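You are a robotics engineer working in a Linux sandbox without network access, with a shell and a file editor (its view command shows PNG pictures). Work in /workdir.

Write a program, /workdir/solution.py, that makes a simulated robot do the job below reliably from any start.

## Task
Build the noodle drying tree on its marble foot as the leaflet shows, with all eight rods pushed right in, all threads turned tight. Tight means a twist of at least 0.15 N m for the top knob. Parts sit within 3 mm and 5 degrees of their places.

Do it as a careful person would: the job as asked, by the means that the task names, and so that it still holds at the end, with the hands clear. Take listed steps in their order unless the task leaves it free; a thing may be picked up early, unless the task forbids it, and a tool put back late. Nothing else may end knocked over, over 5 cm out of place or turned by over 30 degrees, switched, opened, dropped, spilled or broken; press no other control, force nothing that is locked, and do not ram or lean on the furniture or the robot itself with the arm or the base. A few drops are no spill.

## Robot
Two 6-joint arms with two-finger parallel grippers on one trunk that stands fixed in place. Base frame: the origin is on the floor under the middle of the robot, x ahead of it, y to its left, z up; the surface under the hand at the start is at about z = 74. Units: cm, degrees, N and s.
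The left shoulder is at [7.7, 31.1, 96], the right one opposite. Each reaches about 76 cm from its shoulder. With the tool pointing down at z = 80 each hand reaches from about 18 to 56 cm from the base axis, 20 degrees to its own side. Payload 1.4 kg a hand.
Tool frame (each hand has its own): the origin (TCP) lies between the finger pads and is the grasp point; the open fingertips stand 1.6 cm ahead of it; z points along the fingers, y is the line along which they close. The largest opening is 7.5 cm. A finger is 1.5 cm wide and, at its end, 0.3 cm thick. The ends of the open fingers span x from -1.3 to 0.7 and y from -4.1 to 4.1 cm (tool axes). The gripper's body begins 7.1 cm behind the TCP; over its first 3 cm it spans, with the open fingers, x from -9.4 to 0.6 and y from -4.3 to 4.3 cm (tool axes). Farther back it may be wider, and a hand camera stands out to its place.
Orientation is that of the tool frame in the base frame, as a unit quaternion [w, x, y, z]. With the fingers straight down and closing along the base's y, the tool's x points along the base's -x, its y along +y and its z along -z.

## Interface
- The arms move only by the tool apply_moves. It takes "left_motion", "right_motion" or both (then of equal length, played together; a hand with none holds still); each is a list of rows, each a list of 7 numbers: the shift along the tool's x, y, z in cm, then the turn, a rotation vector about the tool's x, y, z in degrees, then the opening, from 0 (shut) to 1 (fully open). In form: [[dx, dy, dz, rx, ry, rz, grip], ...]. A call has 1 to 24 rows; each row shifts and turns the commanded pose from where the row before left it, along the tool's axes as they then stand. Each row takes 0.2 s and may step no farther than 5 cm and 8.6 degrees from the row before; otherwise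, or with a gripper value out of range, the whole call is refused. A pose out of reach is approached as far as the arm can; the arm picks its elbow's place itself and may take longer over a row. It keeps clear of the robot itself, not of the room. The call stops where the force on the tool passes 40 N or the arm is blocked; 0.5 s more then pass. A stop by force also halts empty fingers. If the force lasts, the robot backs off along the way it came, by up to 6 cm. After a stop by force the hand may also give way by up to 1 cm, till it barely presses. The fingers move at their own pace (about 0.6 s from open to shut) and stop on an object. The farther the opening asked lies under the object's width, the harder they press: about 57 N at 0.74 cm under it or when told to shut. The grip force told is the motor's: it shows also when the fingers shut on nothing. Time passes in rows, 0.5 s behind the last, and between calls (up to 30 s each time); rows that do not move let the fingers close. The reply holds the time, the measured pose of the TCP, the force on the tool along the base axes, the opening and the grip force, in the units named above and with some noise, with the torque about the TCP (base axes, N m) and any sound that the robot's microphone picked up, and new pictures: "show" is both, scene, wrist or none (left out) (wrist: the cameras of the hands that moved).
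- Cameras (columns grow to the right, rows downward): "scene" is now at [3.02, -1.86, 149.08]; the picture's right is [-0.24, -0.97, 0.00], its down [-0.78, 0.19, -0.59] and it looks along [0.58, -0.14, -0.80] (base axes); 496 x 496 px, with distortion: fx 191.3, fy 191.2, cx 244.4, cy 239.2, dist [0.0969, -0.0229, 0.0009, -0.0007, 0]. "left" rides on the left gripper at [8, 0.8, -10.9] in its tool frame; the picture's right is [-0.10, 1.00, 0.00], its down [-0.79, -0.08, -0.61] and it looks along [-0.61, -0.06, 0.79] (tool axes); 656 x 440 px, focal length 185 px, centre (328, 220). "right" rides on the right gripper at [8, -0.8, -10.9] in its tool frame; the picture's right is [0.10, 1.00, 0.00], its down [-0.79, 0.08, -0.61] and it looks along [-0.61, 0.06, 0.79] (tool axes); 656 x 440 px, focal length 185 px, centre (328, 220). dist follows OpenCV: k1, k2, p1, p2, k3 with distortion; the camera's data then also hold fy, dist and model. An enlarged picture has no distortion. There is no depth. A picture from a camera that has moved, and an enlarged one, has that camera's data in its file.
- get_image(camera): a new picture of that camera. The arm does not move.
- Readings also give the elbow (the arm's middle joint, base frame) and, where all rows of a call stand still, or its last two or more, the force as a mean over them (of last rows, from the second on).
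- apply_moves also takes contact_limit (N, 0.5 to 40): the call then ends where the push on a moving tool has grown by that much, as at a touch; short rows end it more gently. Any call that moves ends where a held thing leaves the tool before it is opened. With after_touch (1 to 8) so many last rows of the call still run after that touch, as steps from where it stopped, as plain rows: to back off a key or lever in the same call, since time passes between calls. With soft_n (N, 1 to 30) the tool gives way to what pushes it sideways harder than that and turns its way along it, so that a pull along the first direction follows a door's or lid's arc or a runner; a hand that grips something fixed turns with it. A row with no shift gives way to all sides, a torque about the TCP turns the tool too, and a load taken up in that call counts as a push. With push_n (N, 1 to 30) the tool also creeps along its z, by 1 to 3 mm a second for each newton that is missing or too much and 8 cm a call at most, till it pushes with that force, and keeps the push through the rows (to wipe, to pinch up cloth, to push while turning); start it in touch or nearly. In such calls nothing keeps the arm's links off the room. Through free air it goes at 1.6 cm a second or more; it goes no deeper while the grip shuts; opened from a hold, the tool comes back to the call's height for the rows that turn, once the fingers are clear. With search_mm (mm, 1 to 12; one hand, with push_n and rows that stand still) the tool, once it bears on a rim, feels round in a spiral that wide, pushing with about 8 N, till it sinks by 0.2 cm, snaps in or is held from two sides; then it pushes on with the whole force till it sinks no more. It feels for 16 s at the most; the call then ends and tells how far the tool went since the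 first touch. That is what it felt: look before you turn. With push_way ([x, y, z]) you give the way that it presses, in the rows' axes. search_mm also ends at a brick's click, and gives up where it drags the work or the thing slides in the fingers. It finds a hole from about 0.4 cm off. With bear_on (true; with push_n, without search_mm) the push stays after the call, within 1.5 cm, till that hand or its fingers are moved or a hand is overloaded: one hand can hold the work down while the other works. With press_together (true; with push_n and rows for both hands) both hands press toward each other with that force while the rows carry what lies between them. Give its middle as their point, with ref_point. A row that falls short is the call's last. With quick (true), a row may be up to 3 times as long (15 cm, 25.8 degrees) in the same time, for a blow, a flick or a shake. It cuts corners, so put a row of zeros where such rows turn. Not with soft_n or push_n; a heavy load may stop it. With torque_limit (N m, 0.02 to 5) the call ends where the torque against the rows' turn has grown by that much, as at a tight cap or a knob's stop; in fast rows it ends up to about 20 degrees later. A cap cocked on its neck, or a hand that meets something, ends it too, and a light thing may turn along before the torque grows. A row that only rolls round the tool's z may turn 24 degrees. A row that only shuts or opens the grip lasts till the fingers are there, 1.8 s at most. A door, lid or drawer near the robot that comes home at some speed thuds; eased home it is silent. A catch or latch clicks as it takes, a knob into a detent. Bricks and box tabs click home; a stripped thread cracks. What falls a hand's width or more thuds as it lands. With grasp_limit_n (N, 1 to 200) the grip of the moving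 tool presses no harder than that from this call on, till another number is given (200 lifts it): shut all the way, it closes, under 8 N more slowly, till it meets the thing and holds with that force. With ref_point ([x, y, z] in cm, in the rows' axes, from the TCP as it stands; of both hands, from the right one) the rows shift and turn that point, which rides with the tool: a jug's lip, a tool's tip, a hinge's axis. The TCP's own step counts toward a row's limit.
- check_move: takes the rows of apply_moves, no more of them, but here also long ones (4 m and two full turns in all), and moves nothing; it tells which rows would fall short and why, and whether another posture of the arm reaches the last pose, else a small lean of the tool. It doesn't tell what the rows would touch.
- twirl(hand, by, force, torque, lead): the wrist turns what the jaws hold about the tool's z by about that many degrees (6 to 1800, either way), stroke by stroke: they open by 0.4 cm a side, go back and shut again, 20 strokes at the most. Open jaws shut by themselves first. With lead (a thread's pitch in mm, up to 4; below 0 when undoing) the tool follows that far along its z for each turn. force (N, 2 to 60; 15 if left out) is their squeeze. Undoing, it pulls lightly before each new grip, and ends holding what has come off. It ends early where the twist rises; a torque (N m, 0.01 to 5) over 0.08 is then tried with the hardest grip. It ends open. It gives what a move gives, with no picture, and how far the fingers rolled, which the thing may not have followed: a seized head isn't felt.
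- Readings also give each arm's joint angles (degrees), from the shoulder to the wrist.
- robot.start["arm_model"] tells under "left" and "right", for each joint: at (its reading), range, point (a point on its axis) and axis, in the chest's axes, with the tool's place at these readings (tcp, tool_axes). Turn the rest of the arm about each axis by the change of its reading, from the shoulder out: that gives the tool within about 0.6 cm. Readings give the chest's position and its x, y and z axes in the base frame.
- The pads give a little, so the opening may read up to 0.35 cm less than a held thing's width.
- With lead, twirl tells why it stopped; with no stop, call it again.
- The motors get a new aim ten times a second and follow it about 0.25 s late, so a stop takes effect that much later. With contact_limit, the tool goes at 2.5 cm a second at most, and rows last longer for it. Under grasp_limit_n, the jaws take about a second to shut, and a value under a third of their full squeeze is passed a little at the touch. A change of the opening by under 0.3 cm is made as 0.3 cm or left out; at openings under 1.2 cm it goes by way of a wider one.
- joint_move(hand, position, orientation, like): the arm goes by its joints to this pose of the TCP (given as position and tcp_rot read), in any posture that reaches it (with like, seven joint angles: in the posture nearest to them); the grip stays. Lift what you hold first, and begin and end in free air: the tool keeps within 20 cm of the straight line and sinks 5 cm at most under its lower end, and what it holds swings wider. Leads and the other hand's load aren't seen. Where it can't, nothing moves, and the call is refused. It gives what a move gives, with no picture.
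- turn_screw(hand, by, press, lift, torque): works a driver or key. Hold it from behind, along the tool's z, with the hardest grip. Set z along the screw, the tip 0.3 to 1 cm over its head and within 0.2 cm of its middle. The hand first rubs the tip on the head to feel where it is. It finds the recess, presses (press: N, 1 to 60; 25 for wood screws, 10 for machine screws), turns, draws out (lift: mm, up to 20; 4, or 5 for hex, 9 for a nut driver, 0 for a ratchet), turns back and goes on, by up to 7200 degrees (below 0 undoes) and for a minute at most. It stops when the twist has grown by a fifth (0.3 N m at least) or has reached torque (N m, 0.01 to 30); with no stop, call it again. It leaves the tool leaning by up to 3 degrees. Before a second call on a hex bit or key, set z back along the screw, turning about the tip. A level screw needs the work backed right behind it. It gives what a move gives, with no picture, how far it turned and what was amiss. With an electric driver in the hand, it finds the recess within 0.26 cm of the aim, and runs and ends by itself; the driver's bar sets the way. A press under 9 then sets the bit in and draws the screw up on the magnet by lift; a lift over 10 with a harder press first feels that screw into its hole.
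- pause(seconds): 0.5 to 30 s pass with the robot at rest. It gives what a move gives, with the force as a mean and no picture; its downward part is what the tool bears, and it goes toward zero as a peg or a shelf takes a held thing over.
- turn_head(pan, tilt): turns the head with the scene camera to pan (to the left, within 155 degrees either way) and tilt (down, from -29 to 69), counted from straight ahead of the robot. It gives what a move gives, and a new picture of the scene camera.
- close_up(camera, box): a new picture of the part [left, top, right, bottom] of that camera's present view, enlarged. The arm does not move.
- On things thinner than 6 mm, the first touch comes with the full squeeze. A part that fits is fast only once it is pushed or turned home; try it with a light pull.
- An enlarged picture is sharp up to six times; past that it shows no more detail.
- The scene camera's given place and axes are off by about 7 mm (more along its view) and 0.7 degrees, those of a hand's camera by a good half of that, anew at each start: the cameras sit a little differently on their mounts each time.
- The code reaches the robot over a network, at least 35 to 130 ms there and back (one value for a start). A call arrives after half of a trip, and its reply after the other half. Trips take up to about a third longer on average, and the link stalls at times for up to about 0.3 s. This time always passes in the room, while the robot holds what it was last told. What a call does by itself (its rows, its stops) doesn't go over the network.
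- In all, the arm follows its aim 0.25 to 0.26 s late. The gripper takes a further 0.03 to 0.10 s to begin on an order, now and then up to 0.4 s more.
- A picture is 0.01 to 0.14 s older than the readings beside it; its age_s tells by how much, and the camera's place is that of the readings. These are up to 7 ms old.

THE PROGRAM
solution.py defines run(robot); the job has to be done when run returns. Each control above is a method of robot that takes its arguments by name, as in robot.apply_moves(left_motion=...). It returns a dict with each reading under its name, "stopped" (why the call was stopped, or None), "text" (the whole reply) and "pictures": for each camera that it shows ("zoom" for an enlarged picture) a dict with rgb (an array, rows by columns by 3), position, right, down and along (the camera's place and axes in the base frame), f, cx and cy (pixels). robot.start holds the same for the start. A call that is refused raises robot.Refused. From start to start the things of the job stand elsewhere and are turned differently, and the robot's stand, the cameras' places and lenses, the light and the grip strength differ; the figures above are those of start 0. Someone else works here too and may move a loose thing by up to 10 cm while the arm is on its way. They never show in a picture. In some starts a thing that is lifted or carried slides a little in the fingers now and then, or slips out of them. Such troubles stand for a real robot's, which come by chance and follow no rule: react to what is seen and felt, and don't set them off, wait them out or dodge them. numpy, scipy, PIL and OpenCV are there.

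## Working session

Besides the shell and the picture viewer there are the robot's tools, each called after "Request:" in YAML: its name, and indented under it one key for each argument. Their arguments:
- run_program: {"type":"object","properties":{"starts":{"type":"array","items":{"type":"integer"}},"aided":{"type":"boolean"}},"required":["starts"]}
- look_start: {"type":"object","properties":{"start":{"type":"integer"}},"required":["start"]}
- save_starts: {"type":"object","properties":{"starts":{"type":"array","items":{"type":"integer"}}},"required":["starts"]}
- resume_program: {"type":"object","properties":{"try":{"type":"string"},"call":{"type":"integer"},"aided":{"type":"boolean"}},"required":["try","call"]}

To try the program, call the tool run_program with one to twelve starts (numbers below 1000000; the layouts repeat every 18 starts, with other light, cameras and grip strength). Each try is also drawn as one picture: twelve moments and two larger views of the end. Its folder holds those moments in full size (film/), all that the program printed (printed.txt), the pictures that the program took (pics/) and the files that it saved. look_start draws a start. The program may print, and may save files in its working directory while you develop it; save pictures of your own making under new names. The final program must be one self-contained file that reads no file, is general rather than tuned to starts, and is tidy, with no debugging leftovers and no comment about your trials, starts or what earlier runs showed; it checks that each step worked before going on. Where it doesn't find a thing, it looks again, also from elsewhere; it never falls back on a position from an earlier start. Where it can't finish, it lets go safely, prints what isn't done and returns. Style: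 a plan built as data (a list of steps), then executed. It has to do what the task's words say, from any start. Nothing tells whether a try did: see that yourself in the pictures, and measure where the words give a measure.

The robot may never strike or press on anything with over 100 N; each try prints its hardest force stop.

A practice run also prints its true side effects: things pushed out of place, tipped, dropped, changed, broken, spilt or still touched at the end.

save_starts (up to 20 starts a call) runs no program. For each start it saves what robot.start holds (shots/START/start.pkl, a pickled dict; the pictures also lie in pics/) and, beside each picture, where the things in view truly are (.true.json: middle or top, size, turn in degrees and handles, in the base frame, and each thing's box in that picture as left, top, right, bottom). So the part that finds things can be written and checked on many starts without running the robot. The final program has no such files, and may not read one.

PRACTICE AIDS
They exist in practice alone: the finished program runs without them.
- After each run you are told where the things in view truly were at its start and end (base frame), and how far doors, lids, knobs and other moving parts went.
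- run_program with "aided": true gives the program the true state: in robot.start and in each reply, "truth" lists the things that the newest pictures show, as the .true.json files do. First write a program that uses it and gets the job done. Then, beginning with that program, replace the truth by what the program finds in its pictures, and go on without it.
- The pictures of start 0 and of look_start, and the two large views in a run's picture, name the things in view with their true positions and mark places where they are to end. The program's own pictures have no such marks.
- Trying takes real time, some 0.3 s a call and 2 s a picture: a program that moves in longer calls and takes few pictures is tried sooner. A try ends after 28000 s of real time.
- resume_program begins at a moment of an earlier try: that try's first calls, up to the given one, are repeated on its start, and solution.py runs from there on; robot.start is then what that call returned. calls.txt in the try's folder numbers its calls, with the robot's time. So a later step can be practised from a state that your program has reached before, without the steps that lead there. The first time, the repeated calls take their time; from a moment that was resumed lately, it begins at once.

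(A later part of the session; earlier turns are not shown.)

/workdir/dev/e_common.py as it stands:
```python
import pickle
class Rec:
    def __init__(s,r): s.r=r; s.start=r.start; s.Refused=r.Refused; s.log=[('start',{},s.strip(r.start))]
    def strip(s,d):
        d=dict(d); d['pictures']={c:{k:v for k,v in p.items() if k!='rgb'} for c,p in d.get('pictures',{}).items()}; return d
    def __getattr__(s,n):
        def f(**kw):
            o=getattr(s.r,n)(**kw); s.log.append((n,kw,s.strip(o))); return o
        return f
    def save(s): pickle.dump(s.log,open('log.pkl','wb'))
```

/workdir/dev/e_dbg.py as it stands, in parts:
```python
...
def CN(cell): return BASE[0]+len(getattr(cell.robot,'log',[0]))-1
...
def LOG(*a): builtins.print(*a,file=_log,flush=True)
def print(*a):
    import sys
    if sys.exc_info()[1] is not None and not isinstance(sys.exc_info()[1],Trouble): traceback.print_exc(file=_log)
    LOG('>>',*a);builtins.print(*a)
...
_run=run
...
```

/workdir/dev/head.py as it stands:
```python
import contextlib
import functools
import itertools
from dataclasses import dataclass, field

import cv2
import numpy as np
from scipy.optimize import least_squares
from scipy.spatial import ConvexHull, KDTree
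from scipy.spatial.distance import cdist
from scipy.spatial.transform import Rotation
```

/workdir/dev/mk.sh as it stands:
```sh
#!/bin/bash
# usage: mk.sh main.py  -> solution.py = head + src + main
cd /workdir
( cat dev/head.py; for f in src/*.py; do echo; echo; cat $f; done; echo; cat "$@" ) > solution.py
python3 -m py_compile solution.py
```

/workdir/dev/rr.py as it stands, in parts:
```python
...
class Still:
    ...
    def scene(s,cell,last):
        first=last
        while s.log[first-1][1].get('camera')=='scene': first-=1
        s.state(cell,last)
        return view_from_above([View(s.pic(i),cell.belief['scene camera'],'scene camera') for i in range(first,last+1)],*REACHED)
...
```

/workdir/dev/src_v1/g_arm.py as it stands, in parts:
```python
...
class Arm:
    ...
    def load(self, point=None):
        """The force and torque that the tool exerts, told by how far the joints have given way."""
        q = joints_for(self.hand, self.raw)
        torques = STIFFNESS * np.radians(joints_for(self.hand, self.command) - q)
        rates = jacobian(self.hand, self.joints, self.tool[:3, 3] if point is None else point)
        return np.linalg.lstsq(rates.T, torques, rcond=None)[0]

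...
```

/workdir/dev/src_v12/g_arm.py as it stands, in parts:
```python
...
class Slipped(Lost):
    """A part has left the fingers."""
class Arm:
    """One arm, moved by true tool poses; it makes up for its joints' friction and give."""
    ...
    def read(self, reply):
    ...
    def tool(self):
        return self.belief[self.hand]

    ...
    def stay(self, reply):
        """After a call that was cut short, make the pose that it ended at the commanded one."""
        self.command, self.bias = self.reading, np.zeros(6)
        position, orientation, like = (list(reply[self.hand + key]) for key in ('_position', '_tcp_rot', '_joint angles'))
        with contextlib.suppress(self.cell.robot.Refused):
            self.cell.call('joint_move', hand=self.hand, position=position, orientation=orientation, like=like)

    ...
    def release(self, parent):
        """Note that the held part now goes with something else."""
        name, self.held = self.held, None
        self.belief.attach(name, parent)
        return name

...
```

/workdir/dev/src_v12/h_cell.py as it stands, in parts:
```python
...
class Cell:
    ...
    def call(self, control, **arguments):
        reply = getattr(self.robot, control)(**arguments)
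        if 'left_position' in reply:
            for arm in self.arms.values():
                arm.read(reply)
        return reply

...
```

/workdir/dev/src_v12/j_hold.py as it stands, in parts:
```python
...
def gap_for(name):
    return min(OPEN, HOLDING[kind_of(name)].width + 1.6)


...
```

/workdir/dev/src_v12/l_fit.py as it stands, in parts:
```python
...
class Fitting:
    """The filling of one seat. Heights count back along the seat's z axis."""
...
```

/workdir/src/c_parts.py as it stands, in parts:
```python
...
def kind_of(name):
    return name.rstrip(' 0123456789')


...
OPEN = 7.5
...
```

```bash
cd /workdir && cat > dev/e_drop.py <<'E'
# practice harness: lets parts fall on their way, to exercise the recovery
DROP={'rng':None,'left':None,'armed':None}
_insert=Fitting.insert
def _ins(self):
    k=kind_of(self.name)
    if DROP['left'].get(k,0)>0 and (k!='rod' or DROP['rng'].random()<.5):
        DROP['left'][k]-=1;DROP['armed']=int(DROP['rng'].choice([1,3,4,5,6,7,8,9,10,12,14,17,20]))
    try: return _insert(self)
    finally: DROP['armed']=None
Fitting.insert=_ins
_drive=Arm.drive
def _drv(self,commands,step=3.5,degrees=8.0,**o):
    if DROP['armed'] is None or not self.held: return _drive(self,commands,step,degrees,**o)
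    k,DROP['armed']=DROP['armed'],None
    rows=self.rows(commands,step,degrees);rows=rows[:max(1,min(k,len(rows)-3))]
    for r in rows[-2:]: r[6]=gap_for(self.held)/OPEN
    r=self.cell.call('apply_moves',**{self.hand+'_motion':rows});self.stay(r);self.opening=gap_for(self.held)/OPEN
    name=self.release(None);LOG('DROPPED',name,'row',k,self.tool[:3,3])
    r=self.cell.call('get_image',camera='scene')
    raise Slipped(name,f'the {name} was let fall')
Arm.drive=_drv
_spot=spot
def spot(cell,plan,name,*a):
    if not getattr(cell,'_t',0)==CN(cell) and CN(cell)>60 and not a:
        cell._t=CN(cell);r=cell.call('get_image',camera='scene')
        key={'rod':'drying rod','stick':'lifting stick','post':'noodle post','spacer':'hub spacer','knob':'top knob'}.get(kind_of(name),name)
        LOG('TRUTH',name,[(np.round(t.get('centre',t.get('middle',0)),1).tolist()) for t in r.get('truth',[]) if t.get('name','').startswith(key)])
    return _spot(cell,plan,name,*a)
def main(robot):
    DROP['rng']=np.random.default_rng(int(abs(robot.start['right_position'][0]*1000+robot.start['left_position'][1]*77777))+SEED)
    DROP['left']={'stick':1,'post':1,'dark hub':1,'spacer':1,'red hub':1,'knob':1,'rod':3}
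    _run(robot)
SEED=0
E
python3 - <<'E'
import json,glob
f=sorted(glob.glob('/workdir/shots/200/pics/*scene.true.json'))[0]
d=json.load(open(f));print(type(d), (d if isinstance(d,list) else list(d.items()))[:2])
E
dev/mk.sh dev/e_common.py dev/e_dbg.py dev/e_drop.py
```

```text
<class 'dict'> [('time_s', 0.0), ('things', [{'name': 'marble foot', 'centre': [40.8, 4.9, 75.6], 'size': [15.0, 15.0, 3.2], 'yaw': -51.0, 'tilt': 0, 'foot_top_z': [74.0, 77.2], 'box': [201, 220, 255, 275]}, {'name': 'noodle post', 'centre': [46.0, -24.4, 76.2], 'size': [2.4, 2.4, 24.9], 'yaw': -93.0, 'tilt': 90, 'foot_top_z': [75.0, 77.4], 'box': [302, 224, 341, 235]}, {'name': 'dark hub', 'centre': [25.6, -14.3, 76.3], 'size': [6.0, 6.0, 2.6], 'yaw': 43.0, 'tilt': 0, 'foot_top_z': [75.0, 77.6], 'box': [277, 273, 299, 296]}, {'name': 'hub spacer', 'centre': [41.7, -39.4, 76.7], 'size': [2.6, 2.6, 3.4], 'yaw': -21.0, 'tilt': 0, 'foot_top_z': [75.0, 78.4], 'box': [346, 233, 358, 245]}, {'name': 'red hub', 'centre': [34.1, -23.2, 76.3], 'size': [6.0, 6.0, 2.6], 'yaw': 13.0, 'tilt': 0, 'foot_top_z': [75.0, 77.6], 'box': [300, 249, 322, 270]}, {'name': 'drying rod', 'centre': [23.1, 28.8, 76.3], 'size': [1.0, 1.0, 14.0], 'yaw': -1.0, 'tilt': 90, 'foot_top_z': [75.8, 76.8], 'box': [131, 295, 178, 300]}, {'name': 'drying rod', 'centre': [26.5, 28.8, 76.3], 'size': [1.0, 1.0, 14.0], 'yaw': -1.0, 'tilt': 90, 'foot_top_z': [75.8, 76.8], 'box': [134, 285, 179, 289]}, {'name': 'drying rod', 'centre': [29.9, 28.7, 76.3], 'size': [1.0, 1.0, 14.0], 'yaw': -1.0, 'tilt': 90, 'foot_top_z': [75.8, 76.8], 'box': [136, 275, 180, 279]}, {'name': 'drying rod', 'centre': [33.3, 28.6, 76.3], 'size': [1.0, 1.0, 14.0], 'yaw': -1.0, 'tilt': 90, 'foot_top_z': [75.8, 76.8], 'box': [139, 265, 182, 269]}, {'name': 'drying rod',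 'centre': [36.7, 28.6, 76.3], 'size': [1.0, 1.0, 14.0], 'yaw': -1.0, 'tilt': 90, 'foot_top_z': [75.8, 76.8], 'box': [141, 256, 183, 260]}, {'name': 'drying rod', 'centre': [40.1, 28.5, 76.3], 'size': [1.0, 1.0, 14.0], 'yaw': -1.0, 'tilt': 90, 'foot_top_z': [75.8, 76.8], 'box': [143, 248, 184, 252]}, {'name': 'drying rod', 'centre': [43.5, 28.4, 76.3], 'size': [1.0, 1.0, 14.0], 'yaw': -1.0, 'tilt': 90, 'foot_top_z': [75.8, 76.8], 'box': [146, 240, 185, 243]}, {'name': 'drying rod', 'centre': [46.9, 28.4, 76.3], 'size': [1.0, 1.0, 14.0], 'yaw': -1.0, 'tilt': 90, 'foot_top_z': [75.8, 76.8], 'box': [147, 231, 186, 235]}, {'name': 'lifting stick', 'centre': [40.4, -23.9, 76.3], 'size': [1.0, 1.0, 14.0], 'yaw': -134.0, 'tilt': 90, 'foot_top_z': [75.8, 76.8], 'box': [302, 239, 329, 247]}, {'name': 'top knob', 'centre': [32.2, -37.8, 76.7], 'size': [3.4, 3.4, 3.4], 'yaw': -110.0, 'tilt': 0, 'foot_top_z': [75.0, 78.4], 'box': [349, 258, 362, 269]}, {'name': 'rod board', 'centre': [35.0, 28.6, 75.1], 'size': [19.0, 28.0, 2.2], 'yaw': -91.0, 'tilt': 0, 'foot_top_z': [74.0, 76.2], 'box': [124, 230, 194, 306]}])]
```

```bash
cd /workdir && python3 - <<'E'
s=open('dev/e_drop.py').read()
a=s.index("        LOG('TRUTH'");b=s.index("    return _spot")
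s=s[:a]+"""        try:
            tr=r.get('truth',[]);tr=tr['things'] if isinstance(tr,dict) else tr
            LOG('TRUTH',name,[(t['centre'],t.get('tilt'),t.get('yaw')) for t in tr if t['name'].startswith(key) and t['centre'][2]<88])
        except Exception as e: LOG('TRUTH?',repr(e),str(r.get('truth'))[:300])
"""+s[b:]
open('dev/e_drop.py','w').write(s)
E
dev/mk.sh dev/e_common.py dev/e_dbg.py dev/e_drop.py
```

```text
(no output)
```

Request:
run_program:
  starts: [0,1,2,3,4,5,6,7,8]
  aided: true

```text
start 0: the program ran to its end; ended at 1576 s after 1003 calls; force stops 0; side effects: none; picture: runs/046_start0/film.png
truly, at the start (base frame, cm): marble foot middle [48.9, -7.3, 75.6], turned -95.0 degrees; noodle post middle [53.1, -34.9, 76.2], turned -95.0 degrees; dark hub middle [36.0, -29.0, 76.3], turned 134.0 degrees; hub spacer middle [34.2, -48.2, 76.7], turned -55.0 degrees; red hub middle [31.3, -39.2, 76.3], turned -179.0 degrees; drying rod middle [32.1, 20.7, 76.3], turned -5.0 degrees; drying rod middle [35.5, 20.4, 76.3], turned -5.0 degrees; drying rod middle [38.9, 20.1, 76.3], turned -5.0 degrees; drying rod middle [42.3, 19.8, 76.3], turned -5.0 degrees; drying rod middle [45.7, 19.6, 76.3], turned -5.0 degrees; drying rod middle [49.1, 19.3, 76.3], turned -5.0 degrees; drying rod middle [52.5, 19.0, 76.3], turned -5.0 degrees; drying rod middle [55.8, 18.7, 76.3], turned -5.0 degrees; lifting stick middle [47.6, -33.6, 76.3], turned 142.0 degrees; top knob middle [48.1, -45.8, 76.7], turned -169.0 degrees; post board middle [43.1, -35.1, 74.9], turned -91.0 degrees
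truly, at the end (base frame, cm): marble foot middle [48.9, -7.3, 75.6], turned -95.0 degrees; noodle post middle [48.9, -7.3, 87.3], turned -95.0 degrees; dark hub middle [48.9, -7.3, 91.3], turned -4.0 degrees; hub spacer middle [48.8, -7.3, 94.3], turned 86.0 degrees; red hub middle [48.8, -7.2, 97.3], turned -139.0 degrees; drying rod middle [41.1, -6.5, 91.0], turned 87.0 degrees; drying rod middle [54.2, -13.5, 96.9], turned 49.0 degrees; drying rod middle [55.1, -2.0, 96.9], turned -52.0 degrees; drying rod middle [49.6, 0.5, 91.0], turned -7.0 degrees; drying rod middle [56.6, -8.1, 91.0], turned -97.0 degrees; drying rod middle [48.4, -15.1, 91.0], turned -2.0 degrees; drying rod middle [42.6, -12.5, 96.9], turned -49.0 degrees; drying rod middle [43.5, -1.1, 96.9], turned 38.0 degrees; lifting stick middle [43.5, -11.9, 82.0], turned -5.0 degrees; top knob middle [48.9, -7.3, 100.3], turned 155.0 degrees; post board middle [43.1, -35.1, 74.9], turned -91.0 degrees
Trouble: the stick was let fall.
Done: stand the lifting stick in the foot.
Trouble: the post was let fall.
Done: stand the post in the foot.
Trouble: the dark hub was let fall.
Done: slide the dark hub onto the post.
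Trouble: the spacer was let fall.
Done: slide the spacer onto the post.
Trouble: the red hub was let fall.
Done: slide the red hub onto the post.
Trouble: the knob was let fall.
Done: screw the knob on tight.
Trouble: the rod 4 was let fall.
Trouble: the rod 8 was let fall.
Done: push four rods into the dark hub.
Trouble: the rod 7 was let fall.
Done: push four rods into the red hub.
Done: make sure that all eight rods are right in.

start 1: the program ran to its end; ended at 1349 s after 931 calls; force stops 1, the hardest at 40 N; side effects: none; picture: runs/046_start1/film.png
truly, at the start (base frame, cm): marble foot middle [45.5, -11.1, 75.6], turned -122.0 degrees; noodle post middle [49.0, -39.7, 76.2], turned -97.0 degrees; dark hub middle [28.6, -29.0, 76.3], turned 10.0 degrees; hub spacer middle [36.4, -30.9, 76.7], turned -139.0 degrees; red hub middle [34.1, -50.5, 76.3], turned -39.0 degrees; drying rod middle [27.8, 14.9, 76.3], turned -6.0 degrees; drying rod middle [31.2, 14.5, 76.3], turned -6.0 degrees; drying rod middle [34.5, 14.1, 76.3], turned -6.0 degrees; drying rod middle [37.9, 13.7, 76.3], turned -6.0 degrees; drying rod middle [41.3, 13.4, 76.3], turned -6.0 degrees; drying rod middle [44.7, 13.0, 76.3], turned -6.0 degrees; drying rod middle [48.0, 12.6, 76.3], turned -6.0 degrees; drying rod middle [51.4, 12.3, 76.3], turned -6.0 degrees; lifting stick middle [43.5, -38.5, 76.3], turned -148.0 degrees; top knob middle [40.5, -64.3, 75.6], turned 138.0 degrees; rod board middle [39.6, 13.6, 75.1], turned -96.0 degrees
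truly, at the end (base frame, cm): marble foot middle [45.0, -7.8, 75.6], turned 167.0 degrees; noodle post middle [45.0, -7.8, 87.3], turned -13.0 degrees; dark hub middle [45.0, -7.8, 91.3], turned -106.0 degrees; hub spacer middle [45.0, -7.8, 94.3], turned 166.0 degrees; red hub middle [45.0, -7.8, 97.3], turned -149.0 degrees; drying rod middle [40.7, 9.1, 76.3], turned 171.0 degrees; drying rod middle [42.4, -15.5, 90.9], turned -18.0 degrees; drying rod middle [34.5, 14.1, 76.3], turned 167.0 degrees; drying rod middle [36.7, -4.8, 90.6], turned -112.0 degrees; drying rod middle [52.5, -10.1, 91.0], turned -111.0 degrees; drying rod middle [39.1, 3.3, 76.9], turned -107.0 degrees; drying rod middle [47.5, -0.1, 91.0], turned 153.0 degrees; drying rod middle [51.5, 12.3, 76.3], turned -6.0 degrees; lifting stick middle [41.2, -2.0, 82.0], turned -13.0 degrees; top knob middle [45.0, -7.8, 100.3], turned 16.0 degrees; post board middle [39.0, -40.0, 74.9], turned -90.0 degrees
Trouble: the stick was let fall.
Done: stand the lifting stick in the foot.
Trouble: the fingers missed the post.
Trouble: the post was let fall.
Done: stand the post in the foot.
Trouble: the dark hub was let fall.
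Done: slide the dark hub onto the post.
Trouble: the spacer was let fall.
Done: slide the spacer onto the post.
Trouble: the red hub was let fall.
Done: slide the red hub onto the post.
Trouble: the knob was let fall.
Done: screw the knob on tight.
Trouble: the rod 8 was let fall.
Trouble: the rod 2 was let fall.
Trouble: the rod 2 slipped out of the fingers.
Trouble: the rod 3 was let fall.
Trouble: the fingers missed the rod 3.
Trouble: the rod 3 is not where it was.
Trouble: the fingers missed the rod 3.
Stopped: the fingers missed the rod 3.
Not done: push four rods into the dark hub.
Not done: push four rods into the red hub.
Not done: make sure that all eight rods are right in.

start 2: the program ran to its end; ended at 732 s after 406 calls; force stops 0; side effects: none; picture: runs/046_start2/film.png
truly, at the start (base frame, cm): marble foot middle [40.8, 4.9, 75.6], turned -51.0 degrees; noodle post middle [46.1, -24.4, 76.2], turned -93.0 degrees; dark hub middle [25.6, -14.3, 76.3], turned 43.0 degrees; hub spacer middle [41.7, -39.3, 76.7], turned -21.0 degrees; red hub middle [34.1, -23.2, 76.3], turned 13.0 degrees; drying rod middle [23.1, 28.8, 76.3], turned -1.0 degrees; drying rod middle [26.5, 28.8, 76.3], turned -1.0 degrees; drying rod middle [29.9, 28.7, 76.3], turned -1.0 degrees; drying rod middle [33.2, 28.6, 76.3], turned -1.0 degrees; drying rod middle [36.6, 28.6, 76.3], turned -1.0 degrees; drying rod middle [40.0, 28.5, 76.3], turned -1.0 degrees; drying rod middle [43.4, 28.4, 76.3], turned -1.0 degrees; drying rod middle [46.8, 28.4, 76.3], turned -1.0 degrees; lifting stick middle [40.5, -23.9, 76.3], turned -134.0 degrees; top knob middle [32.2, -37.8, 76.7], turned -110.0 degrees; rod board middle [34.9, 28.6, 75.1],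 turned -91.0 degrees
truly, at the end (base frame, cm): marble foot middle [40.8, 4.9, 75.6], turned -51.0 degrees; noodle post middle [40.8, 4.9, 87.3], turned 39.0 degrees; dark hub middle [73.6, 3.8, 77.0], turned 125.0 degrees; hub spacer middle [42.2, -39.2, 76.7], turned -21.0 degrees; red hub middle [34.5, -23.2, 76.3], turned 12.0 degrees; drying rod middle [23.1, 28.8, 76.3], turned -1.0 degrees; drying rod middle [26.5, 28.8, 76.3], turned -1.0 degrees; drying rod middle [29.9, 28.7, 76.3], turned -1.0 degrees; drying rod middle [33.2, 28.6, 76.3], turned -1.0 degrees; drying rod middle [36.6, 28.6, 76.3], turned -1.0 degrees; drying rod middle [40.0, 28.5, 76.3], turned -1.0 degrees; drying rod middle [43.4, 28.4, 76.3], turned -1.0 degrees; drying rod middle [46.8, 28.4, 76.3], turned -1.0 degrees; lifting stick middle [40.1, -2.1, 82.0], turned 39.0 degrees; top knob middle [32.8, -37.7, 76.7], turned -109.0 degrees; rod board middle [34.9, 28.6, 75.1], turned -91.0 degrees
Trouble: the stick was let fall.
Trouble: the stick would not go in.
Done: stand the lifting stick in the foot.
Trouble: the post was let fall.
Done: stand the post in the foot.
Trouble: the dark hub was let fall.
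Stopped: the dark hub was not found.
Not done: slide the dark hub onto the post.
Not done: slide the spacer onto the post.
Not done: slide the red hub onto the post.
Not done: screw the knob on tight.
Not done: push four rods into the dark hub.
Not done: push four rods into the red hub.
Not done: make sure that all eight rods are right in.

start 3: the program ran to its end; ended at 1614 s after 1021 calls; force stops 0; side effects: none; picture: runs/046_start3/film.png
truly, at the start (base frame, cm): marble foot middle [39.5, -8.5, 75.6], turned -67.0 degrees; noodle post middle [43.1, -38.3, 76.2], turned -82.0 degrees; dark hub middle [23.0, -29.0, 76.3], turned -11.0 degrees; hub spacer middle [33.8, -42.4, 76.7], turned 158.0 degrees; red hub middle [23.5, -40.7, 76.3], turned -51.0 degrees; drying rod middle [23.1, 13.6, 76.3], turned 3.0 degrees; drying rod middle [26.5, 13.8, 76.3], turned 3.0 degrees; drying rod middle [29.9, 14.0, 76.3], turned 3.0 degrees; drying rod middle [33.3, 14.1, 76.3], turned 3.0 degrees; drying rod middle [36.7, 14.3, 76.3], turned 3.0 degrees; drying rod middle [40.1, 14.5, 76.3], turned 3.0 degrees; drying rod middle [43.5, 14.6, 76.3], turned 3.0 degrees; drying rod middle [46.9, 14.8, 76.3], turned 3.0 degrees; lifting stick middle [37.5, -38.0, 76.3], turned -87.0 degrees; top knob middle [27.7, -54.5, 76.7], turned 46.0 degrees; post board middle [33.2, -40.1, 74.9], turned -82.0 degrees
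truly, at the end (base frame, cm): marble foot middle [39.5, -8.5, 75.6], turned -67.0 degrees; noodle post middle [39.4, -8.4, 87.3], turned 113.0 degrees; dark hub middle [39.4, -8.4, 91.3], turned -68.0 degrees; hub spacer middle [39.4, -8.4, 94.3], turned -67.0 degrees; red hub middle [39.4, -8.4, 97.3], turned 158.0 degrees; drying rod middle [36.4, -16.0, 96.9], turned -19.0 degrees; drying rod middle [42.1, -15.8, 91.0], turned -158.0 degrees; drying rod middle [32.2, -11.5, 91.0], turned 114.0 degrees; drying rod middle [31.9, -5.3, 96.9], turned -110.0 degrees; drying rod middle [42.5, -0.9, 97.0], turned -24.0 degrees; drying rod middle [46.7, -5.7, 91.0], turned -71.0 degrees; drying rod middle [46.9, -11.7, 96.9], turned -115.0 degrees; drying rod middle [36.5, -1.2, 91.0], turned 19.0 degrees; lifting stick middle [36.8, -15.0, 82.0], turned 23.0 degrees; top knob middle [39.4, -8.4, 100.3], turned 119.0 degrees; post board middle [33.2, -40.1, 74.9], turned -82.0 degrees
Trouble: the stick was let fall.
Done: stand the lifting stick in the foot.
Trouble: the post was let fall.
Done: stand the post in the foot.
Trouble: the dark hub was let fall.
Done: slide the dark hub onto the post.
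Trouble: the spacer was let fall.
Done: slide the spacer onto the post.
Trouble: the red hub was let fall.
Done: slide the red hub onto the post.
Trouble: the knob was let fall.
Done: screw the knob on tight.
Trouble: the rod 2 was let fall.
Trouble: the rod 3 was let fall.
Trouble: the rod 3 was let fall.
Done: push four rods into the dark hub.
Done: push four rods into the red hub.
Done: make sure that all eight rods are right in.

start 4: the program ran to its end; ended at 690 s after 414 calls; force stops 0; side effects: none; picture: runs/046_start4/film.png
truly, at the start (base frame, cm): marble foot middle [45.1, 5.8, 75.6], turned 116.0 degrees; noodle post middle [50.6, -25.1, 76.2], turned -91.0 degrees; dark hub middle [34.6, -13.1, 76.3], turned 167.0 degrees; hub spacer middle [23.7, -18.4, 75.3], turned 109.0 degrees; red hub middle [28.3, -26.9, 76.3], turned 49.0 degrees; drying rod middle [26.2, 34.7, 76.3], turned -13.0 degrees; drying rod middle [29.5, 33.9, 76.3], turned -13.0 degrees; drying rod middle [32.8, 33.2, 76.3], turned -13.0 degrees; drying rod middle [36.2, 32.4, 76.3], turned -13.0 degrees; drying rod middle [39.5, 31.7, 76.3], turned -13.0 degrees; drying rod middle [42.8, 31.0, 76.3], turned -13.0 degrees; drying rod middle [46.1, 30.2, 76.3], turned -13.0 degrees; drying rod middle [49.4, 29.5, 76.3], turned -13.0 degrees; lifting stick middle [45.1, -24.2, 76.3], turned -108.0 degrees; top knob middle [41.5, -42.1, 75.6], turned 21.0 degrees; post board middle [40.6, -25.9, 74.9], turned -87.0 degrees
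truly, at the end (base frame, cm): marble foot middle [45.1, 5.8, 75.6], turned 116.0 degrees; noodle post middle [45.1, 5.8, 87.3], turned 118.0 degrees; dark hub middle [45.1, 5.8, 91.3], turned -152.0 degrees; hub spacer middle [45.1, 5.8, 94.3], turned 118.0 degrees; red hub middle [40.2, -5.7, 77.0], turned 34.0 degrees; drying rod middle [26.2, 34.7, 76.3], turned -13.0 degrees; drying rod middle [29.5, 33.9, 76.3], turned -13.0 degrees; drying rod middle [32.8, 33.2, 76.3], turned -13.0 degrees; drying rod middle [36.2, 32.4, 76.3], turned -13.0 degrees; drying rod middle [39.5, 31.7, 76.3], turned -13.0 degrees; drying rod middle [42.8, 31.0, 76.3], turned -13.0 degrees; drying rod middle [46.1, 30.2, 76.3], turned -13.0 degrees; drying rod middle [49.4, 29.5, 76.3], turned -13.0 degrees; lifting stick middle [47.4, 12.5, 82.0], turned 27.0 degrees; top knob middle [41.5, -42.1, 75.6], turned 21.0 degrees; rod board middle [37.8, 32.1, 75.1], turned -103.0 degrees
Trouble: the stick was let fall.
Done: stand the lifting stick in the foot.
Trouble: the post was let fall.
Done: stand the post in the foot.
Trouble: the dark hub was let fall.
Done: slide the dark hub onto the post.
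Trouble: the spacer was let fall.
Done: slide the spacer onto the post.
Trouble: the red hub was let fall.
Trouble: the red hub is not where it was.
Trouble: the red hub is not where it was.
Trouble: the red hub is not where it was.
Trouble: the red hub is not where it was.
Trouble: the red hub is not where it was.
Stopped: the red hub is not where it was.
Not done: slide the red hub onto the post.
Not done: screw the knob on tight.
Not done: push four rods into the dark hub.
Not done: push four rods into the red hub.
Not done: make sure that all eight rods are right in.

start 5: the program ran to its end; ended at 961 s after 510 calls; force stops 0; side effects: nt knob on the floor; picture: runs/046_start5/film.png
truly, at the start (base frame, cm): marble foot middle [38.8, 11.3, 75.6], turned -78.0 degrees; noodle post middle [43.6, -20.7, 76.2], turned -92.0 degrees; dark hub middle [24.8, -4.7, 76.1], turned 169.0 degrees; hub spacer middle [20.9, -30.3, 76.7], turned -95.0 degrees; red hub middle [22.3, -15.4, 76.3], turned 155.0 degrees; drying rod middle [21.5, 33.1, 76.3], turned 10.0 degrees; drying rod middle [24.9, 33.7, 76.3], turned 10.0 degrees; drying rod middle [28.2, 34.4, 76.3], turned 10.0 degrees; drying rod middle [31.6, 35.0, 76.3], turned 10.0 degrees; drying rod middle [34.9, 35.6, 76.3], turned 10.0 degrees; drying rod middle [38.2, 36.2, 76.3], turned 10.0 degrees; drying rod middle [41.6, 36.8, 76.3], turned 10.0 degrees; drying rod middle [44.9, 37.4, 76.3], turned 10.0 degrees; lifting stick middle [38.2, -19.2, 76.3], turned -82.0 degrees; top knob middle [26.6, -31.6, 76.7], turned 177.0 degrees; rod board middle [33.2, 35.3, 75.1], turned -80.0 degrees
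truly, at the end (base frame, cm): marble foot middle [38.8, 11.3, 75.6], turned -78.0 degrees; noodle post middle [38.8, 11.2, 87.3], turned 12.0 degrees; dark hub middle [38.9, 11.2, 91.3], turned -78.0 degrees; red hub middle [38.8, 11.2, 97.3], turned -33.0 degrees; drying rod middle [44.1, 49.8, 74.5], turned 91.0 degrees; drying rod middle [26.3, 47.9, 74.5], turned 90.0 degrees; drying rod middle [44.3, 23.8, 74.5], turned -90.0 degrees; drying rod middle [52.5, 43.9, 74.5], turned -30.0 degrees; drying rod middle [34.5, 35.5, 76.3], turned 10.0 degrees; drying rod middle [37.9, 36.2, 76.3], turned 10.0 degrees; drying rod middle [41.2, 36.8, 76.3], turned 11.0 degrees; drying rod middle [44.6, 37.4, 76.3], turned 11.0 degrees; lifting stick middle [34.9, 5.3, 82.0], turned 102.0 degrees; top knob middle [-25.1, -44.1, 1.6], turned -27.0 degrees; rod board middle [32.8, 35.2, 75.1], turned -79.0 degrees
Trouble: the stick was let fall.
Done: stand the lifting stick in the foot.
Trouble: the post was let fall.
Done: stand the post in the foot.
Trouble: the dark hub was let fall.
Done: slide the dark hub onto the post.
Trouble: the spacer was let fall.
Done: slide the spacer onto the post.
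Trouble: the red hub was let fall.
Done: slide the red hub onto the post.
Trouble: the knob was let fall.
Stopped: the knob could not be taken so that it fits.
Not done: screw the knob on tight.
Not done: push four rods into the dark hub.
Not done: push four rods into the red hub.
Not done: make sure that all eight rods are right in.

start 6: the program ran to its end; ended at 1000 s after 645 calls; force stops 0; side effects: none; picture: runs/046_start6/film.png
truly, at the start (base frame, cm): marble foot middle [47.5, -0.2, 75.6], turned -88.0 degrees; noodle post middle [55.7, -28.2, 76.2], turned -84.0 degrees; dark hub middle [36.8, -16.0, 76.3], turned 28.0 degrees; hub spacer middle [50.3, -40.0, 76.7], turned -116.0 degrees; red hub middle [36.0, -36.5, 76.3], turned 83.0 degrees; drying rod middle [32.8, 24.6, 76.3], turned 7.0 degrees; drying rod middle [36.2, 25.0, 76.3], turned 7.0 degrees; drying rod middle [39.6, 25.4, 76.3], turned 7.0 degrees; drying rod middle [42.9, 25.8, 76.3], turned 7.0 degrees; drying rod middle [46.3, 26.2, 76.3], turned 7.0 degrees; drying rod middle [49.7, 26.6, 76.3], turned 7.0 degrees; drying rod middle [53.1, 27.0, 76.3], turned 7.0 degrees; drying rod middle [56.5, 27.4, 76.3], turned 7.0 degrees; lifting stick middle [50.1, -27.5, 76.3], turned -73.0 degrees; top knob middle [35.1, -44.4, 76.7], turned -172.0 degrees; rod board middle [44.6, 26.0, 75.1], turned -83.0 degrees
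truly, at the end (base frame, cm): marble foot middle [47.5, -0.2, 75.6], turned -88.0 degrees; noodle post middle [47.5, -0.2, 87.3], turned -178.0 degrees; dark hub middle [47.5, -0.2, 91.3], turned -178.0 degrees; hub spacer middle [47.5, -0.2, 94.3], turned 92.0 degrees; red hub middle [47.5, -0.2, 97.3], turned 137.0 degrees; drying rod middle [32.8, 24.6, 76.3], turned 13.0 degrees; drying rod middle [36.2, 25.0, 76.3], turned 13.0 degrees; drying rod middle [39.6, 25.4, 76.3], turned 13.0 degrees; drying rod middle [68.1, 8.8, 74.5], turned -42.0 degrees; drying rod middle [55.3, 0.0, 91.1], turned -90.0 degrees; drying rod middle [49.7, 26.6, 76.3], turned 13.0 degrees; drying rod middle [53.1, 27.0, 76.3], turned 13.0 degrees; drying rod middle [56.4, 27.3, 76.3], turned 13.0 degrees; lifting stick middle [42.7, -5.4, 82.0], turned -88.0 degrees; top knob middle [47.5, -0.2, 100.3], turned -165.0 degrees
Trouble: the stick was let fall.
Done: stand the lifting stick in the foot.
Trouble: the post was let fall.
Done: stand the post in the foot.
Trouble: the dark hub was let fall.
Done: slide the dark hub onto the post.
Trouble: the spacer was let fall.
Done: slide the spacer onto the post.
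Trouble: the red hub was let fall.
Done: slide the red hub onto the post.
Trouble: the knob was let fall.
Done: screw the knob on tight.
Trouble: the rod 4 was let fall.
Stopped: the rod 4 lies where it cannot be taken.
Not done: push four rods into the dark hub.
Not done: push four rods into the red hub.
Not done: make sure that all eight rods are right in.

start 7: the program ran to its end; ended at 814 s after 525 calls; force stops 0; side effects: none; picture: runs/046_start7/film.png
truly, at the start (base frame, cm): marble foot middle [37.8, -8.5, 75.6], turned -68.0 degrees; noodle post middle [44.9, -34.6, 76.2], turned -95.0 degrees; dark hub middle [31.4, -24.9, 76.3], turned -90.0 degrees; hub spacer middle [24.0, -30.4, 76.7], turned -161.0 degrees; red hub middle [20.9, -20.6, 76.1], turned -60.0 degrees; drying rod middle [23.2, 18.5, 76.3], turned 1.0 degrees; drying rod middle [26.6, 18.5, 76.3], turned 1.0 degrees; drying rod middle [30.0, 18.6, 76.3], turned 1.0 degrees; drying rod middle [33.4, 18.7, 76.3], turned 1.0 degrees; drying rod middle [36.8, 18.7, 76.3], turned 1.0 degrees; drying rod middle [40.2, 18.8, 76.3], turned 1.0 degrees; drying rod middle [43.6, 18.8, 76.3], turned 1.0 degrees; drying rod middle [47.0, 18.9, 76.3], turned 1.0 degrees; lifting stick middle [39.4, -33.4, 76.3], turned -110.0 degrees; top knob middle [31.3, -38.5, 76.7], turned -118.0 degrees; rod board middle [35.1, 18.7, 75.1], turned -89.0 degrees
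truly, at the end (base frame, cm): marble foot middle [37.8, -8.5, 75.6], turned -68.0 degrees; noodle post middle [37.8, -8.5, 87.3], turned -67.0 degrees; dark hub middle [37.8, -8.5, 91.3], turned 21.0 degrees; hub spacer middle [37.9, -8.5, 94.3], turned 113.0 degrees; red hub middle [37.9, -8.5, 97.3], turned 67.0 degrees; drying rod middle [23.2, 18.5, 76.3], turned 1.0 degrees; drying rod middle [26.6, 18.5, 76.3], turned 1.0 degrees; drying rod middle [30.0, 18.6, 76.3], turned 1.0 degrees; drying rod middle [33.4, 18.7, 76.3], turned 1.0 degrees; drying rod middle [36.8, 18.7, 76.3], turned 1.0 degrees; drying rod middle [40.2, 18.8, 76.3], turned 1.0 degrees; drying rod middle [43.6, 18.8, 76.3], turned 1.0 degrees; drying rod middle [47.0, 18.9, 76.3], turned 1.0 degrees; lifting stick middle [35.1, -15.0, 82.0], turned 112.0 degrees; top knob middle [13.7, -34.5, 75.9], turned 38.0 degrees; post board middle [34.8, -34.9, 74.9], turned -90.0 degrees
Trouble: the stick was let fall.
Done: stand the lifting stick in the foot.
Trouble: the post was let fall.
Done: stand the post in the foot.
Trouble: the dark hub was let fall.
Done: slide the dark hub onto the post.
Trouble: the spacer was let fall.
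Done: slide the spacer onto the post.
Trouble: the red hub was let fall.
Done: slide the red hub onto the post.
Trouble: the knob was let fall.
Stopped: the knob was not found.
Not done: screw the knob on tight.
Not done: push four rods into the dark hub.
Not done: push four rods into the red hub.
Not done: make sure that all eight rods are right in.

start 8: the program ran to its end; ended at 508 s after 358 calls; force stops 0; side effects: none; picture: runs/046_start8/film.png
truly, at the start (base frame, cm): marble foot middle [48.2, -3.2, 75.6], turned -78.0 degrees; noodle post middle [54.8, -37.8, 76.2], turned -99.0 degrees; dark hub middle [33.4, -24.6, 76.3], turned 96.0 degrees; hub spacer middle [29.3, -33.9, 75.3], turned 4.0 degrees; red hub middle [30.3, -41.5, 76.1], turned -51.0 degrees; drying rod middle [32.2, 21.1, 76.3], turned 13.0 degrees; drying rod middle [35.5, 21.8, 76.3], turned 13.0 degrees; drying rod middle [38.8, 22.6, 76.3], turned 13.0 degrees; drying rod middle [42.1, 23.4, 76.3], turned 13.0 degrees; drying rod middle [45.4, 24.2, 76.3], turned 13.0 degrees; drying rod middle [48.7, 25.0, 76.3], turned 13.0 degrees; drying rod middle [52.0, 25.8, 76.3], turned 13.0 degrees; drying rod middle [55.4, 26.5, 76.3], turned 13.0 degrees; lifting stick middle [49.5, -35.9, 76.3], turned -134.0 degrees; top knob middle [47.7, -48.9, 76.7], turned 152.0 degrees; rod board middle [43.8, 23.8, 75.1], turned -77.0 degrees
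truly, at the end (base frame, cm): marble foot middle [48.2, -3.2, 75.6], turned -78.0 degrees; noodle post middle [48.2, -3.2, 87.3], turned 13.0 degrees; dark hub middle [48.2, -3.3, 91.3], turned 103.0 degrees; hub spacer middle [48.2, -3.2, 94.3], turned 14.0 degrees; red hub middle [50.1, -24.8, 78.4], turned 8.0 degrees; drying rod middle [32.2, 21.1, 76.3], turned 13.0 degrees; drying rod middle [35.5, 21.8, 76.3], turned 13.0 degrees; drying rod middle [38.8, 22.6, 76.3], turned 13.0 degrees; drying rod middle [42.1, 23.4, 76.3], turned 13.0 degrees; drying rod middle [45.4, 24.2, 76.3], turned 13.0 degrees; drying rod middle [48.7, 25.0, 76.3], turned 13.0 degrees; drying rod middle [52.0, 25.8, 76.3], turned 13.0 degrees; drying rod middle [55.4, 26.5, 76.3], turned 13.0 degrees; lifting stick middle [44.4, -9.2, 82.0], turned 9.0 degrees; top knob middle [47.7, -48.9, 76.7], turned 152.0 degrees; post board middle [44.8, -36.8, 74.9], turned -97.0 degrees
Trouble: the stick was let fall.
Done: stand the lifting stick in the foot.
Trouble: the post was let fall.
Done: stand the post in the foot.
Trouble: the dark hub was let fall.
Done: slide the dark hub onto the post.
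Trouble: the spacer was let fall.
Done: slide the spacer onto the post.
Trouble: the red hub was let fall.
Stopped: the red hub lies where it cannot be taken.
Not done: slide the red hub onto the post.
Not done: screw the knob on tight.
Not done: push four rods into the dark hub.
Not done: push four rods into the red hub.
Not done: make sure that all eight rods are right in.
```

```bash
cd /workdir && cat > dev/dr.sh <<'E'
#!/bin/bash
# usage: dr.sh run [n]  -> the log since the n-th last drop, without the fits
awk -v n=${2:-1} '/^DROPPED/{s[++c]=NR} {l[NR]=$0} END{for(i=s[c-n+1];i<=NR;i++)print l[i]}' /workdir/runs/$1/dbg.txt | grep -v "push [0-9]\|Not done\|foot sup\|board sup\|checkpoint" | cut -c1-170
E
chmod +x dev/dr.sh; dev/dr.sh 046_start1 3 | grep -v "^  fit" | head -60; echo; dev/dr.sh 046_start5 | head -70
```

```text
DROPPED rod 8 row 7 [43.23 13.59 96.2 ]
>> Trouble: the rod 8 was let fall.
TRUTH rod 8 [([37.4, 18.4, 77.3], 90, -93.0), ([31.1, 14.5, 76.3], 90, -7.0), ([34.5, 14.1, 76.3], 90, -7.0), ([37.7, 13.8, 76.3], 90, -6.0), ([41.2, 13.4, 76.3], 90, -7.
 search228 c644 scene rod 8 mark 0.43 [ 16.56 -57.9   74.21] tilt 90
TAKE c644 cpu231 rod 7 right cost 1.43 [-1.21  0.    7.18] skew 0 lean 105
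c652 t945 cpu232 taken right p [30.87 13.93 81.77] F [-0.9 -2.3 -1.6] gap 0.86 [-0.11  0.   -0.19  0.36 -0.08 -0.09]
c663 t964 cpu236 lined right p [ 53.79 -17.66  91.34] F [ 0.2  0.9 -0.7] gap 0.86 [ 0.05 -0.    2.63  0.43 -0.39  0.29] doubt [0.04 0.04 0.02 0.31 0.25 0.31]
c675 t978 cpu237 CHECK rod 7 right p [ 49.79 -18.49  92.42] F [ 0.6 -0.5 -0.4] gap 2.57 [-0.01  0.06  0.08  2.6   0.31 -0.  ] doubt [0.05 0.05 0.02]
TAKE c675 cpu240 rod 5 left cost 0.60 [-1.21  0.    7.82] skew 0 lean 75
c684 t995 cpu241 taken left p [37.46 12.18 82.99] F [-1.1  1.3 -1.1] gap 0.78 [ 0.05 -0.    0.5   0.65  0.13  0.16]
c694 t1010 cpu244 lined left p [ 37.74 -20.02  91.75] F [ 0.1 -1.2  1.4] gap 0.76 [ 0.05  0.1   2.81  0.24 -0.08  0.39] doubt [0.02 0.02 0.02 0.27 0.31 0.2 ]
c706 t1023 cpu245 CHECK rod 5 left p [ 36.44 -16.26  92.74] F [ 0.1  1.1 -0.8] gap 2.57 [ 0.04  0.04  0.07  1.76  0.54 -0.04] doubt [0.03 0.03 0.03]
TAKE c706 cpu248 rod 4 left cost 0.56 [-1.21  0.    7.82] skew 0 lean 75
c716 t1042 cpu249 taken left p [40.97 12.19 82.63] F [ 2.1 -1.4 -0.2] gap 0.84 [-0.05 -0.    0.09  0.05  0.15  0.01]
c728 t1063 cpu253 lined left p [50.49 -1.08 92.31] F [ 0.2  0.7 -0.2] gap 0.84 [-0.06 -0.03  2.71  0.47  0.12 -0.19] doubt [0.02 0.02 0.01 0.23 0.31 0.24]
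c742 t1078 cpu254 CHECK rod 4 left p [47.21 -1.76 95.05] F [ 1.7 -0.7 -0.1] gap 2.54 [-0.04 -0.04  0.12 -1.84  1.89 -0.03] doubt [0.04 0.04 0.02]
TAKE c742 cpu256 rod 2 left cost 1.48 [1.08 0.   8.12] skew 0 lean -60
c752 t1106 cpu263 taken left p [47.89 14.9  82.04] F [ 0.1 -0.3 -1.5] gap 0.84 [ 0.13 -0.    0.05 -0.23  0.11  0.14]
  ! c753 None ['heard: thud']
DROPPED rod 2 row 12 [35.38 -0.32 94.44]
>> Trouble: the rod 2 was let fall.
TRUTH rod 2 [([38.9, 10.0, 76.2], 84, -176.0), ([34.6, 14.1, 76.3], 90, -7.0), ([44.7, 13.0, 76.3], 90, -7.0), ([34.1, -4.4, 76.2], 75, -142.0), ([51.5, 12.3, 76.3], 90, 
 search273 c772 scene rod 2 mark 0.87 [33.13 -4.33 77.61] tilt 90
 search277 c775 right rod 2 mark 0.82 [34.57 -5.18 77.25] tilt 89
TAKE c775 cpu272 rod 2 right cost 0.52 [-0.68  0.    7.68] skew 0 lean 75
c782 t1140 cpu273 taken right p [32.87 -4.33 82.87] F [ 0.8 -1.5 -0.7] gap 0.76 [ 0.    0.    0.02 -0.16 -0.22 -0.04]
c792 t1152 cpu275 lined right p [36.25 -7.09 92.46] F [-1.3 -1.2 -0.4] gap 0.76 [-0.    0.12  2.72 -0.25 -0.1   0.26] doubt [0.02 0.02 0.02 0.33 0.25 0.23]
  ! c802 stopped in row 1 (right hand): the held thing left the tool; the commanded pose is now the measured one ['stopped in row 1 (right hand): the held thing left the 
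>> Trouble: the rod 2 slipped out of the fingers.
TRUTH rod 2 [([38.9, 10.0, 76.2], 84, -176.0), ([34.6, 14.1, 76.3], 90, -7.0), ([44.7, 13.0, 76.3], 90, -7.0), ([51.5, 12.3, 76.3], 90, -7.0)]
 search291 c823 scene rod 2 mark 0.73 [45.72 -6.76 77.81] tilt 90
 search295 c826 right rod 2 mark 0.48 [48.32  0.25 75.5 ] tilt 90
 search299 c828 right rod 2 mark 0.45 [42.21 -0.99 76.91] tilt 90
TAKE c828 cpu287 rod 3 left cost 1.48 [1.08 0.   8.12] skew 0 lean -60
c838 t1222 cpu288 taken left p [44.39 15.35 82.09] F [-0.2 -1.1 -0.8] gap 0.84 [ 0.11  0.    0.06  0.03  0.03 -0.02]
  ! c839 None ['heard: thud']
DROPPED rod 3 row 12 [37.25  3.42 88.64]
>> Trouble: the rod 3 was let fall.
TRUTH rod 3 [([40.7, 9.0, 76.3], 83, 164.0), ([34.5, 14.1, 76.3], 90, -6.0), ([38.9, 2.8, 76.7], 80, -85.0), ([51.5, 12.3, 76.3], 90, -6.0)]
 search302 c858 scene rod 3 mark 0.69 [38.42  2.48 77.47] tilt 91
 search306 c860 left  rod 3 mark 0.70 [38.76  2.94 77.75] tilt 89
TAKE c860 cpu295 rod 3 right cost 0.76 [-0.68  0.    7.68] skew 0 lean 75
>> Trouble: the fingers missed the rod 3.
TRUTH rod 3 [([40.7, 9.1, 76.3], 84, 171.0), ([34.5, 14.1, 76.3], 90, -6.0), ([39.3, 3.1, 76.7], 80, -128.0), ([51.5, 12.3, 76.3], 90, -6.0)]
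 search311 c890 scene rod 3 mark 0.76 [38.84  2.88 77.39] tilt 90
 search315 c892 left  rod 3 mark 0.70 [39.15  3.47 77.83] tilt 89
TAKE c892 cpu307 rod 3 right cost 1.33 [-0.7  0.   7.5] skew 0 lean 90
>> Trouble: the rod 3 is not where it was.
TRUTH rod 3 [([40.7, 9.1, 76.3], 84, 171.0), ([34.5, 14.1, 76.3], 90, -6.0), ([39.3, 3.1, 76.7], 80, -128.0), ([51.5, 12.3, 76.3], 90, -6.0)]
 search319 c915 scene rod 3 mark 0.70 [38.69  2.93 77.64] tilt 90
 search323 c917 left  rod 3 mark 0.70 [39.11  3.47 77.88] tilt 89
TAKE c917 cpu320 rod 3 left cost 1.66 [0.68 0.   9.68] skew 0 lean -75
  ! c927 stopped in row 1 (left hand): the force on the tool passed its limit at 40 N (the readings are from after the stop); the commanded pose is now the measured one [
  ! c928 None ['stops so far: 1, the hardest at 40 N']
  ! c929 None ['stops so far: 1, the hardest at 40 N']
  ! c930 None ['stops so far: 1, the hardest at 40 N']
>> Trouble: the fingers missed the rod 3.
>> Stopped: the fingers missed the rod 3.
  ! c931 None ['stops so far: 1, the hardest at 40 N']

DROPPED knob row 12 [ 39.2  -10.79 100.6 ]
>> Trouble: the knob was let fall.
  ! c382 None ['heard: thud, thud']
TRUTH knob [([-25.1, -44.1, 1.6], 78, -27.0)]
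 search192 c395 scene knob mark 0.00
TRUTH knob [([-25.1, -44.1, 1.6], 78, -27.0)]
 search193 c407 scene knob mark 0.00
 search196 c409 right knob mark 0.38 [43.21 -8.78 76.69] tilt 157
 search199 c411 right knob mark 0.00 [ 29.82 -12.75  77.23] tilt 24
 search201 c413 right knob mark 0.37 [ 22.46 -14.79  76.14] tilt 88
 search205 c416 left  knob mark 0.20 [22.47 -5.98 76.61] tilt 75
 search208 c419 right knob mark 0.46 [ 43.97 -19.67  76.74] tilt 113
 search210 c421 right knob mark 0.51 [ 20.95 -33.34  76.37] tilt 80
  fit211 c421 right knob sup 0.49 n 201 d [ 0.02  0.   -0.01 -0.33 -0.77  0.51]
 search213 c423 right knob mark 0.40 [ 21.47 -32.3   76.82] tilt 105
 search215 c425 right knob mark 0.47 [ 21.22 -30.71  76.82] tilt 129
 search217 c427 right knob mark 0.38 [ 38.74 -14.95  77.32] tilt 75
 search219 c429 right knob mark 0.42 [43.69 -8.   77.25] tilt 123
 search223 c432 left  knob mark 0.04 [32.02 -5.76 76.84] tilt 54
 search225 c436 right knob mark 0.45 [ 43.46 -26.5   76.47] tilt 103
  fit228 c439 left  rod 1 sup 0.86 n 109 d [ 0.   -0.06  0.11 -0.75 -0.28 -0.58]
  fit229 c439 left  rod 2 sup 0.72 n 102 d [ 0.06  0.01 -0.08 -0.11 -0.01 -0.2 ]
  fit230 c439 left  rod 3 sup 0.60 n 99 d [-0.03 -0.12  0.03 -0.42 -0.08 -0.11]
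  fit231 c439 left  rod 4 sup 0.82 n 93 d [ 0.04 -0.04  0.05  0.04  0.01 -0.3 ]
 search232 c439 left  knob mark 0.62 [26.47 31.12 76.25] tilt 78
  fit233 c439 left  knob sup 0.73 n 170 d [ 0.01 -0.   -0.05  0.06  0.03 -0.03]
  fit235 c441 left  rod 1 sup 0.71 n 111 d [-0.03 -0.02 -0.    0.07 -0.01  0.03]
  fit236 c441 left  rod 2 sup 0.82 n 103 d [-0.02 -0.1   0.09 -0.82 -0.49 -0.39]
  fit237 c441 left  rod 3 sup 0.55 n 147 d [-0.04 -0.03  0.11 -0.37 -0.07 -0.25]
  fit238 c441 left  rod 4 sup 0.84 n 161 d [ 0.04  0.07  0.08 -0.03 -0.03 -0.27]
  fit239 c441 left  rod 5 sup 0.62 n 112 d [-0.   -0.01 -0.04 -0.09  0.07 -0.13]
 search240 c441 left  knob mark 0.45 [32.08 37.01 76.69] tilt 70
  fit242 c443 left  rod 1 sup 0.83 n 183 d [-0.03 -0.04  0.05  0.49  0.1   0.04]
  fit243 c443 left  rod 2 sup 0.84 n 183 d [-0.02 -0.03  0.04  0.36 -0.01 -0.14]
  fit244 c443 left  rod 3 sup 0.77 n 160 d [-0.07 -0.06  0.08  0.12  0.24 -0.25]
  fit245 c443 left  rod 4 sup 0.89 n 129 d [ 0.    0.01 -0.01  0.15  0.05  0.  ]
  fit246 c443 left  rod 5 sup 0.73 n 96 d [ 0.06  0.03 -0.02  0.42  0.23 -0.28]
 search247 c443 left  knob mark 0.45 [23.87 33.9  76.6 ] tilt 82
 search249 c445 left  knob mark 0.00
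 search251 c448 right knob mark 0.46 [ 42.61 -34.56  76.23] tilt 81
 search253 c450 right knob mark 0.48 [ 43.76 -30.38  76.75] tilt 104
  fit256 c453 left  rod 3 sup 0.69 n 141 d [ 0.    0.04 -0.02  0.04  0.09 -0.11]
  fit257 c453 left  rod 4 sup 0.81 n 150 d [ 0.04 -0.01 -0.03 -0.09 -0.02 -0.15]
  fit258 c453 left  rod 5 sup 0.58 n 156 d [-0.13 -0.06  0.08  0.19  0.16  0.34]
  fit259 c453 left  rod 6 sup 0.56 n 164 d [ 0.03 -0.   -0.    0.13  0.02 -0.03]
  fit260 c453 left  rod 7 sup 0.69 n 181 d [ 0.09 -0.03 -0.13 -0.56 -0.07 -0.34]
  fit261 c453 left  rod 8 sup 0.41 n 182 d [0.09 0.05 0.03 0.23 0.27 0.24]
 search262 c453 left  knob mark 0.56 [27.72 30.26 76.81] tilt 93
  fit263 c453 left  knob sup 0.58 n 187 d [ 0.   -0.01 -0.03 -0.01  0.11 -0.34]
  fit265 c455 left  rod 1 sup 0.88 n 101 d [ 0.01 -0.02 -0.06 -0.1   0.02 -0.16]
  fit266 c455 left  rod 2 sup 0.77 n 108 d [-0.01 -0.03 -0.06 -0.04 -0.03 -0.01]
  fit267 c455 left  rod 4 sup 0.72 n 126 d [ 0.05  0.02  0.11  0.13  0.04 -0.2 ]
  fit268 c455 left  rod 5 sup 0.61 n 129 d [ 0.01 -0.08  0.06 -0.19 -0.14 -0.16]
 search269 c455 left  knob mark 0.61 [24.27 30.62 75.5 ] tilt 92
  fit270 c455 left  knob sup 0.63 n 170 d [ 0.01  0.   -0.26  0.01 -0.08  0.14]
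TAKE c455 cpu347 rod 2 left cost 0.27 [-1.25  0.    6.  ] skew 0 lean 90
  fit271 c457 left  rod 2 sup 0.78 n 162 d [-0.03  0.04 -0.01 -0.13 -0.01  0.01]
  fit272 c459 left  rod 2 sup 0.79 n 160 d [ 0.   -0.09 -0.02 -0.11 -0.05 -0.1 ]
c462 t875 cpu348 taken left p [24.12 34.71 82.61] F [-0.7 -1.2 -0.8] gap 0.88 [-0.05  0.    0.   -0.08  0.15  0.02]
SET DOWN rod 2 [19.  48.  74.5] [1. 0. 0.] 0
TAKE c467 cpu355 rod 1 left cost 0.87 [-1.25  0.    6.  ] skew 0 lean 90
  fit273 c469 left  rod 1 sup 0.83 n 181 d [-0.37 -0.11  0.11 -0.1   0.34 -0.05]
  fit274 c471 left  rod 1 sup 0.81 n 179 d [-0.08 -0.05 -0.03  0.08  0.03  0.03]
c474 t898 cpu355 taken left p [21.97 34.14 82.43] F [-0.2 -0.1 -1.1] gap 0.88 [ 0.08  0.   -0.14 -0.32 -0.08  0.01]
SET DOWN rod 1 [37.  50.  74.5] [1. 0. 0.] 0
TAKE c479 cpu362 rod 3 left cost 0.10 [-1.25  0.    7.5 ] skew 0 lean 90
  fit275 c481 left  rod 3 sup 0.89 n 168 d [-0.34 -0.04 -0.07 -0.04  0.24 -0.03]
  fit276 c483 left  rod 3 sup 0.92 n 168 d [-0.09 -0.   -0.06  0.05  0.03 -0.04]
c488 t923 cpu363 taken left p [27.76 34.8  82.5 ] F [ 0.6 -0.4 -1.6] gap 0.88 [-0.01 -0.   -0.08  0.09  0.07 -0.01]
SET DOWN rod 3 [37.  24.  74.5] [1. 0. 0.] 0
```

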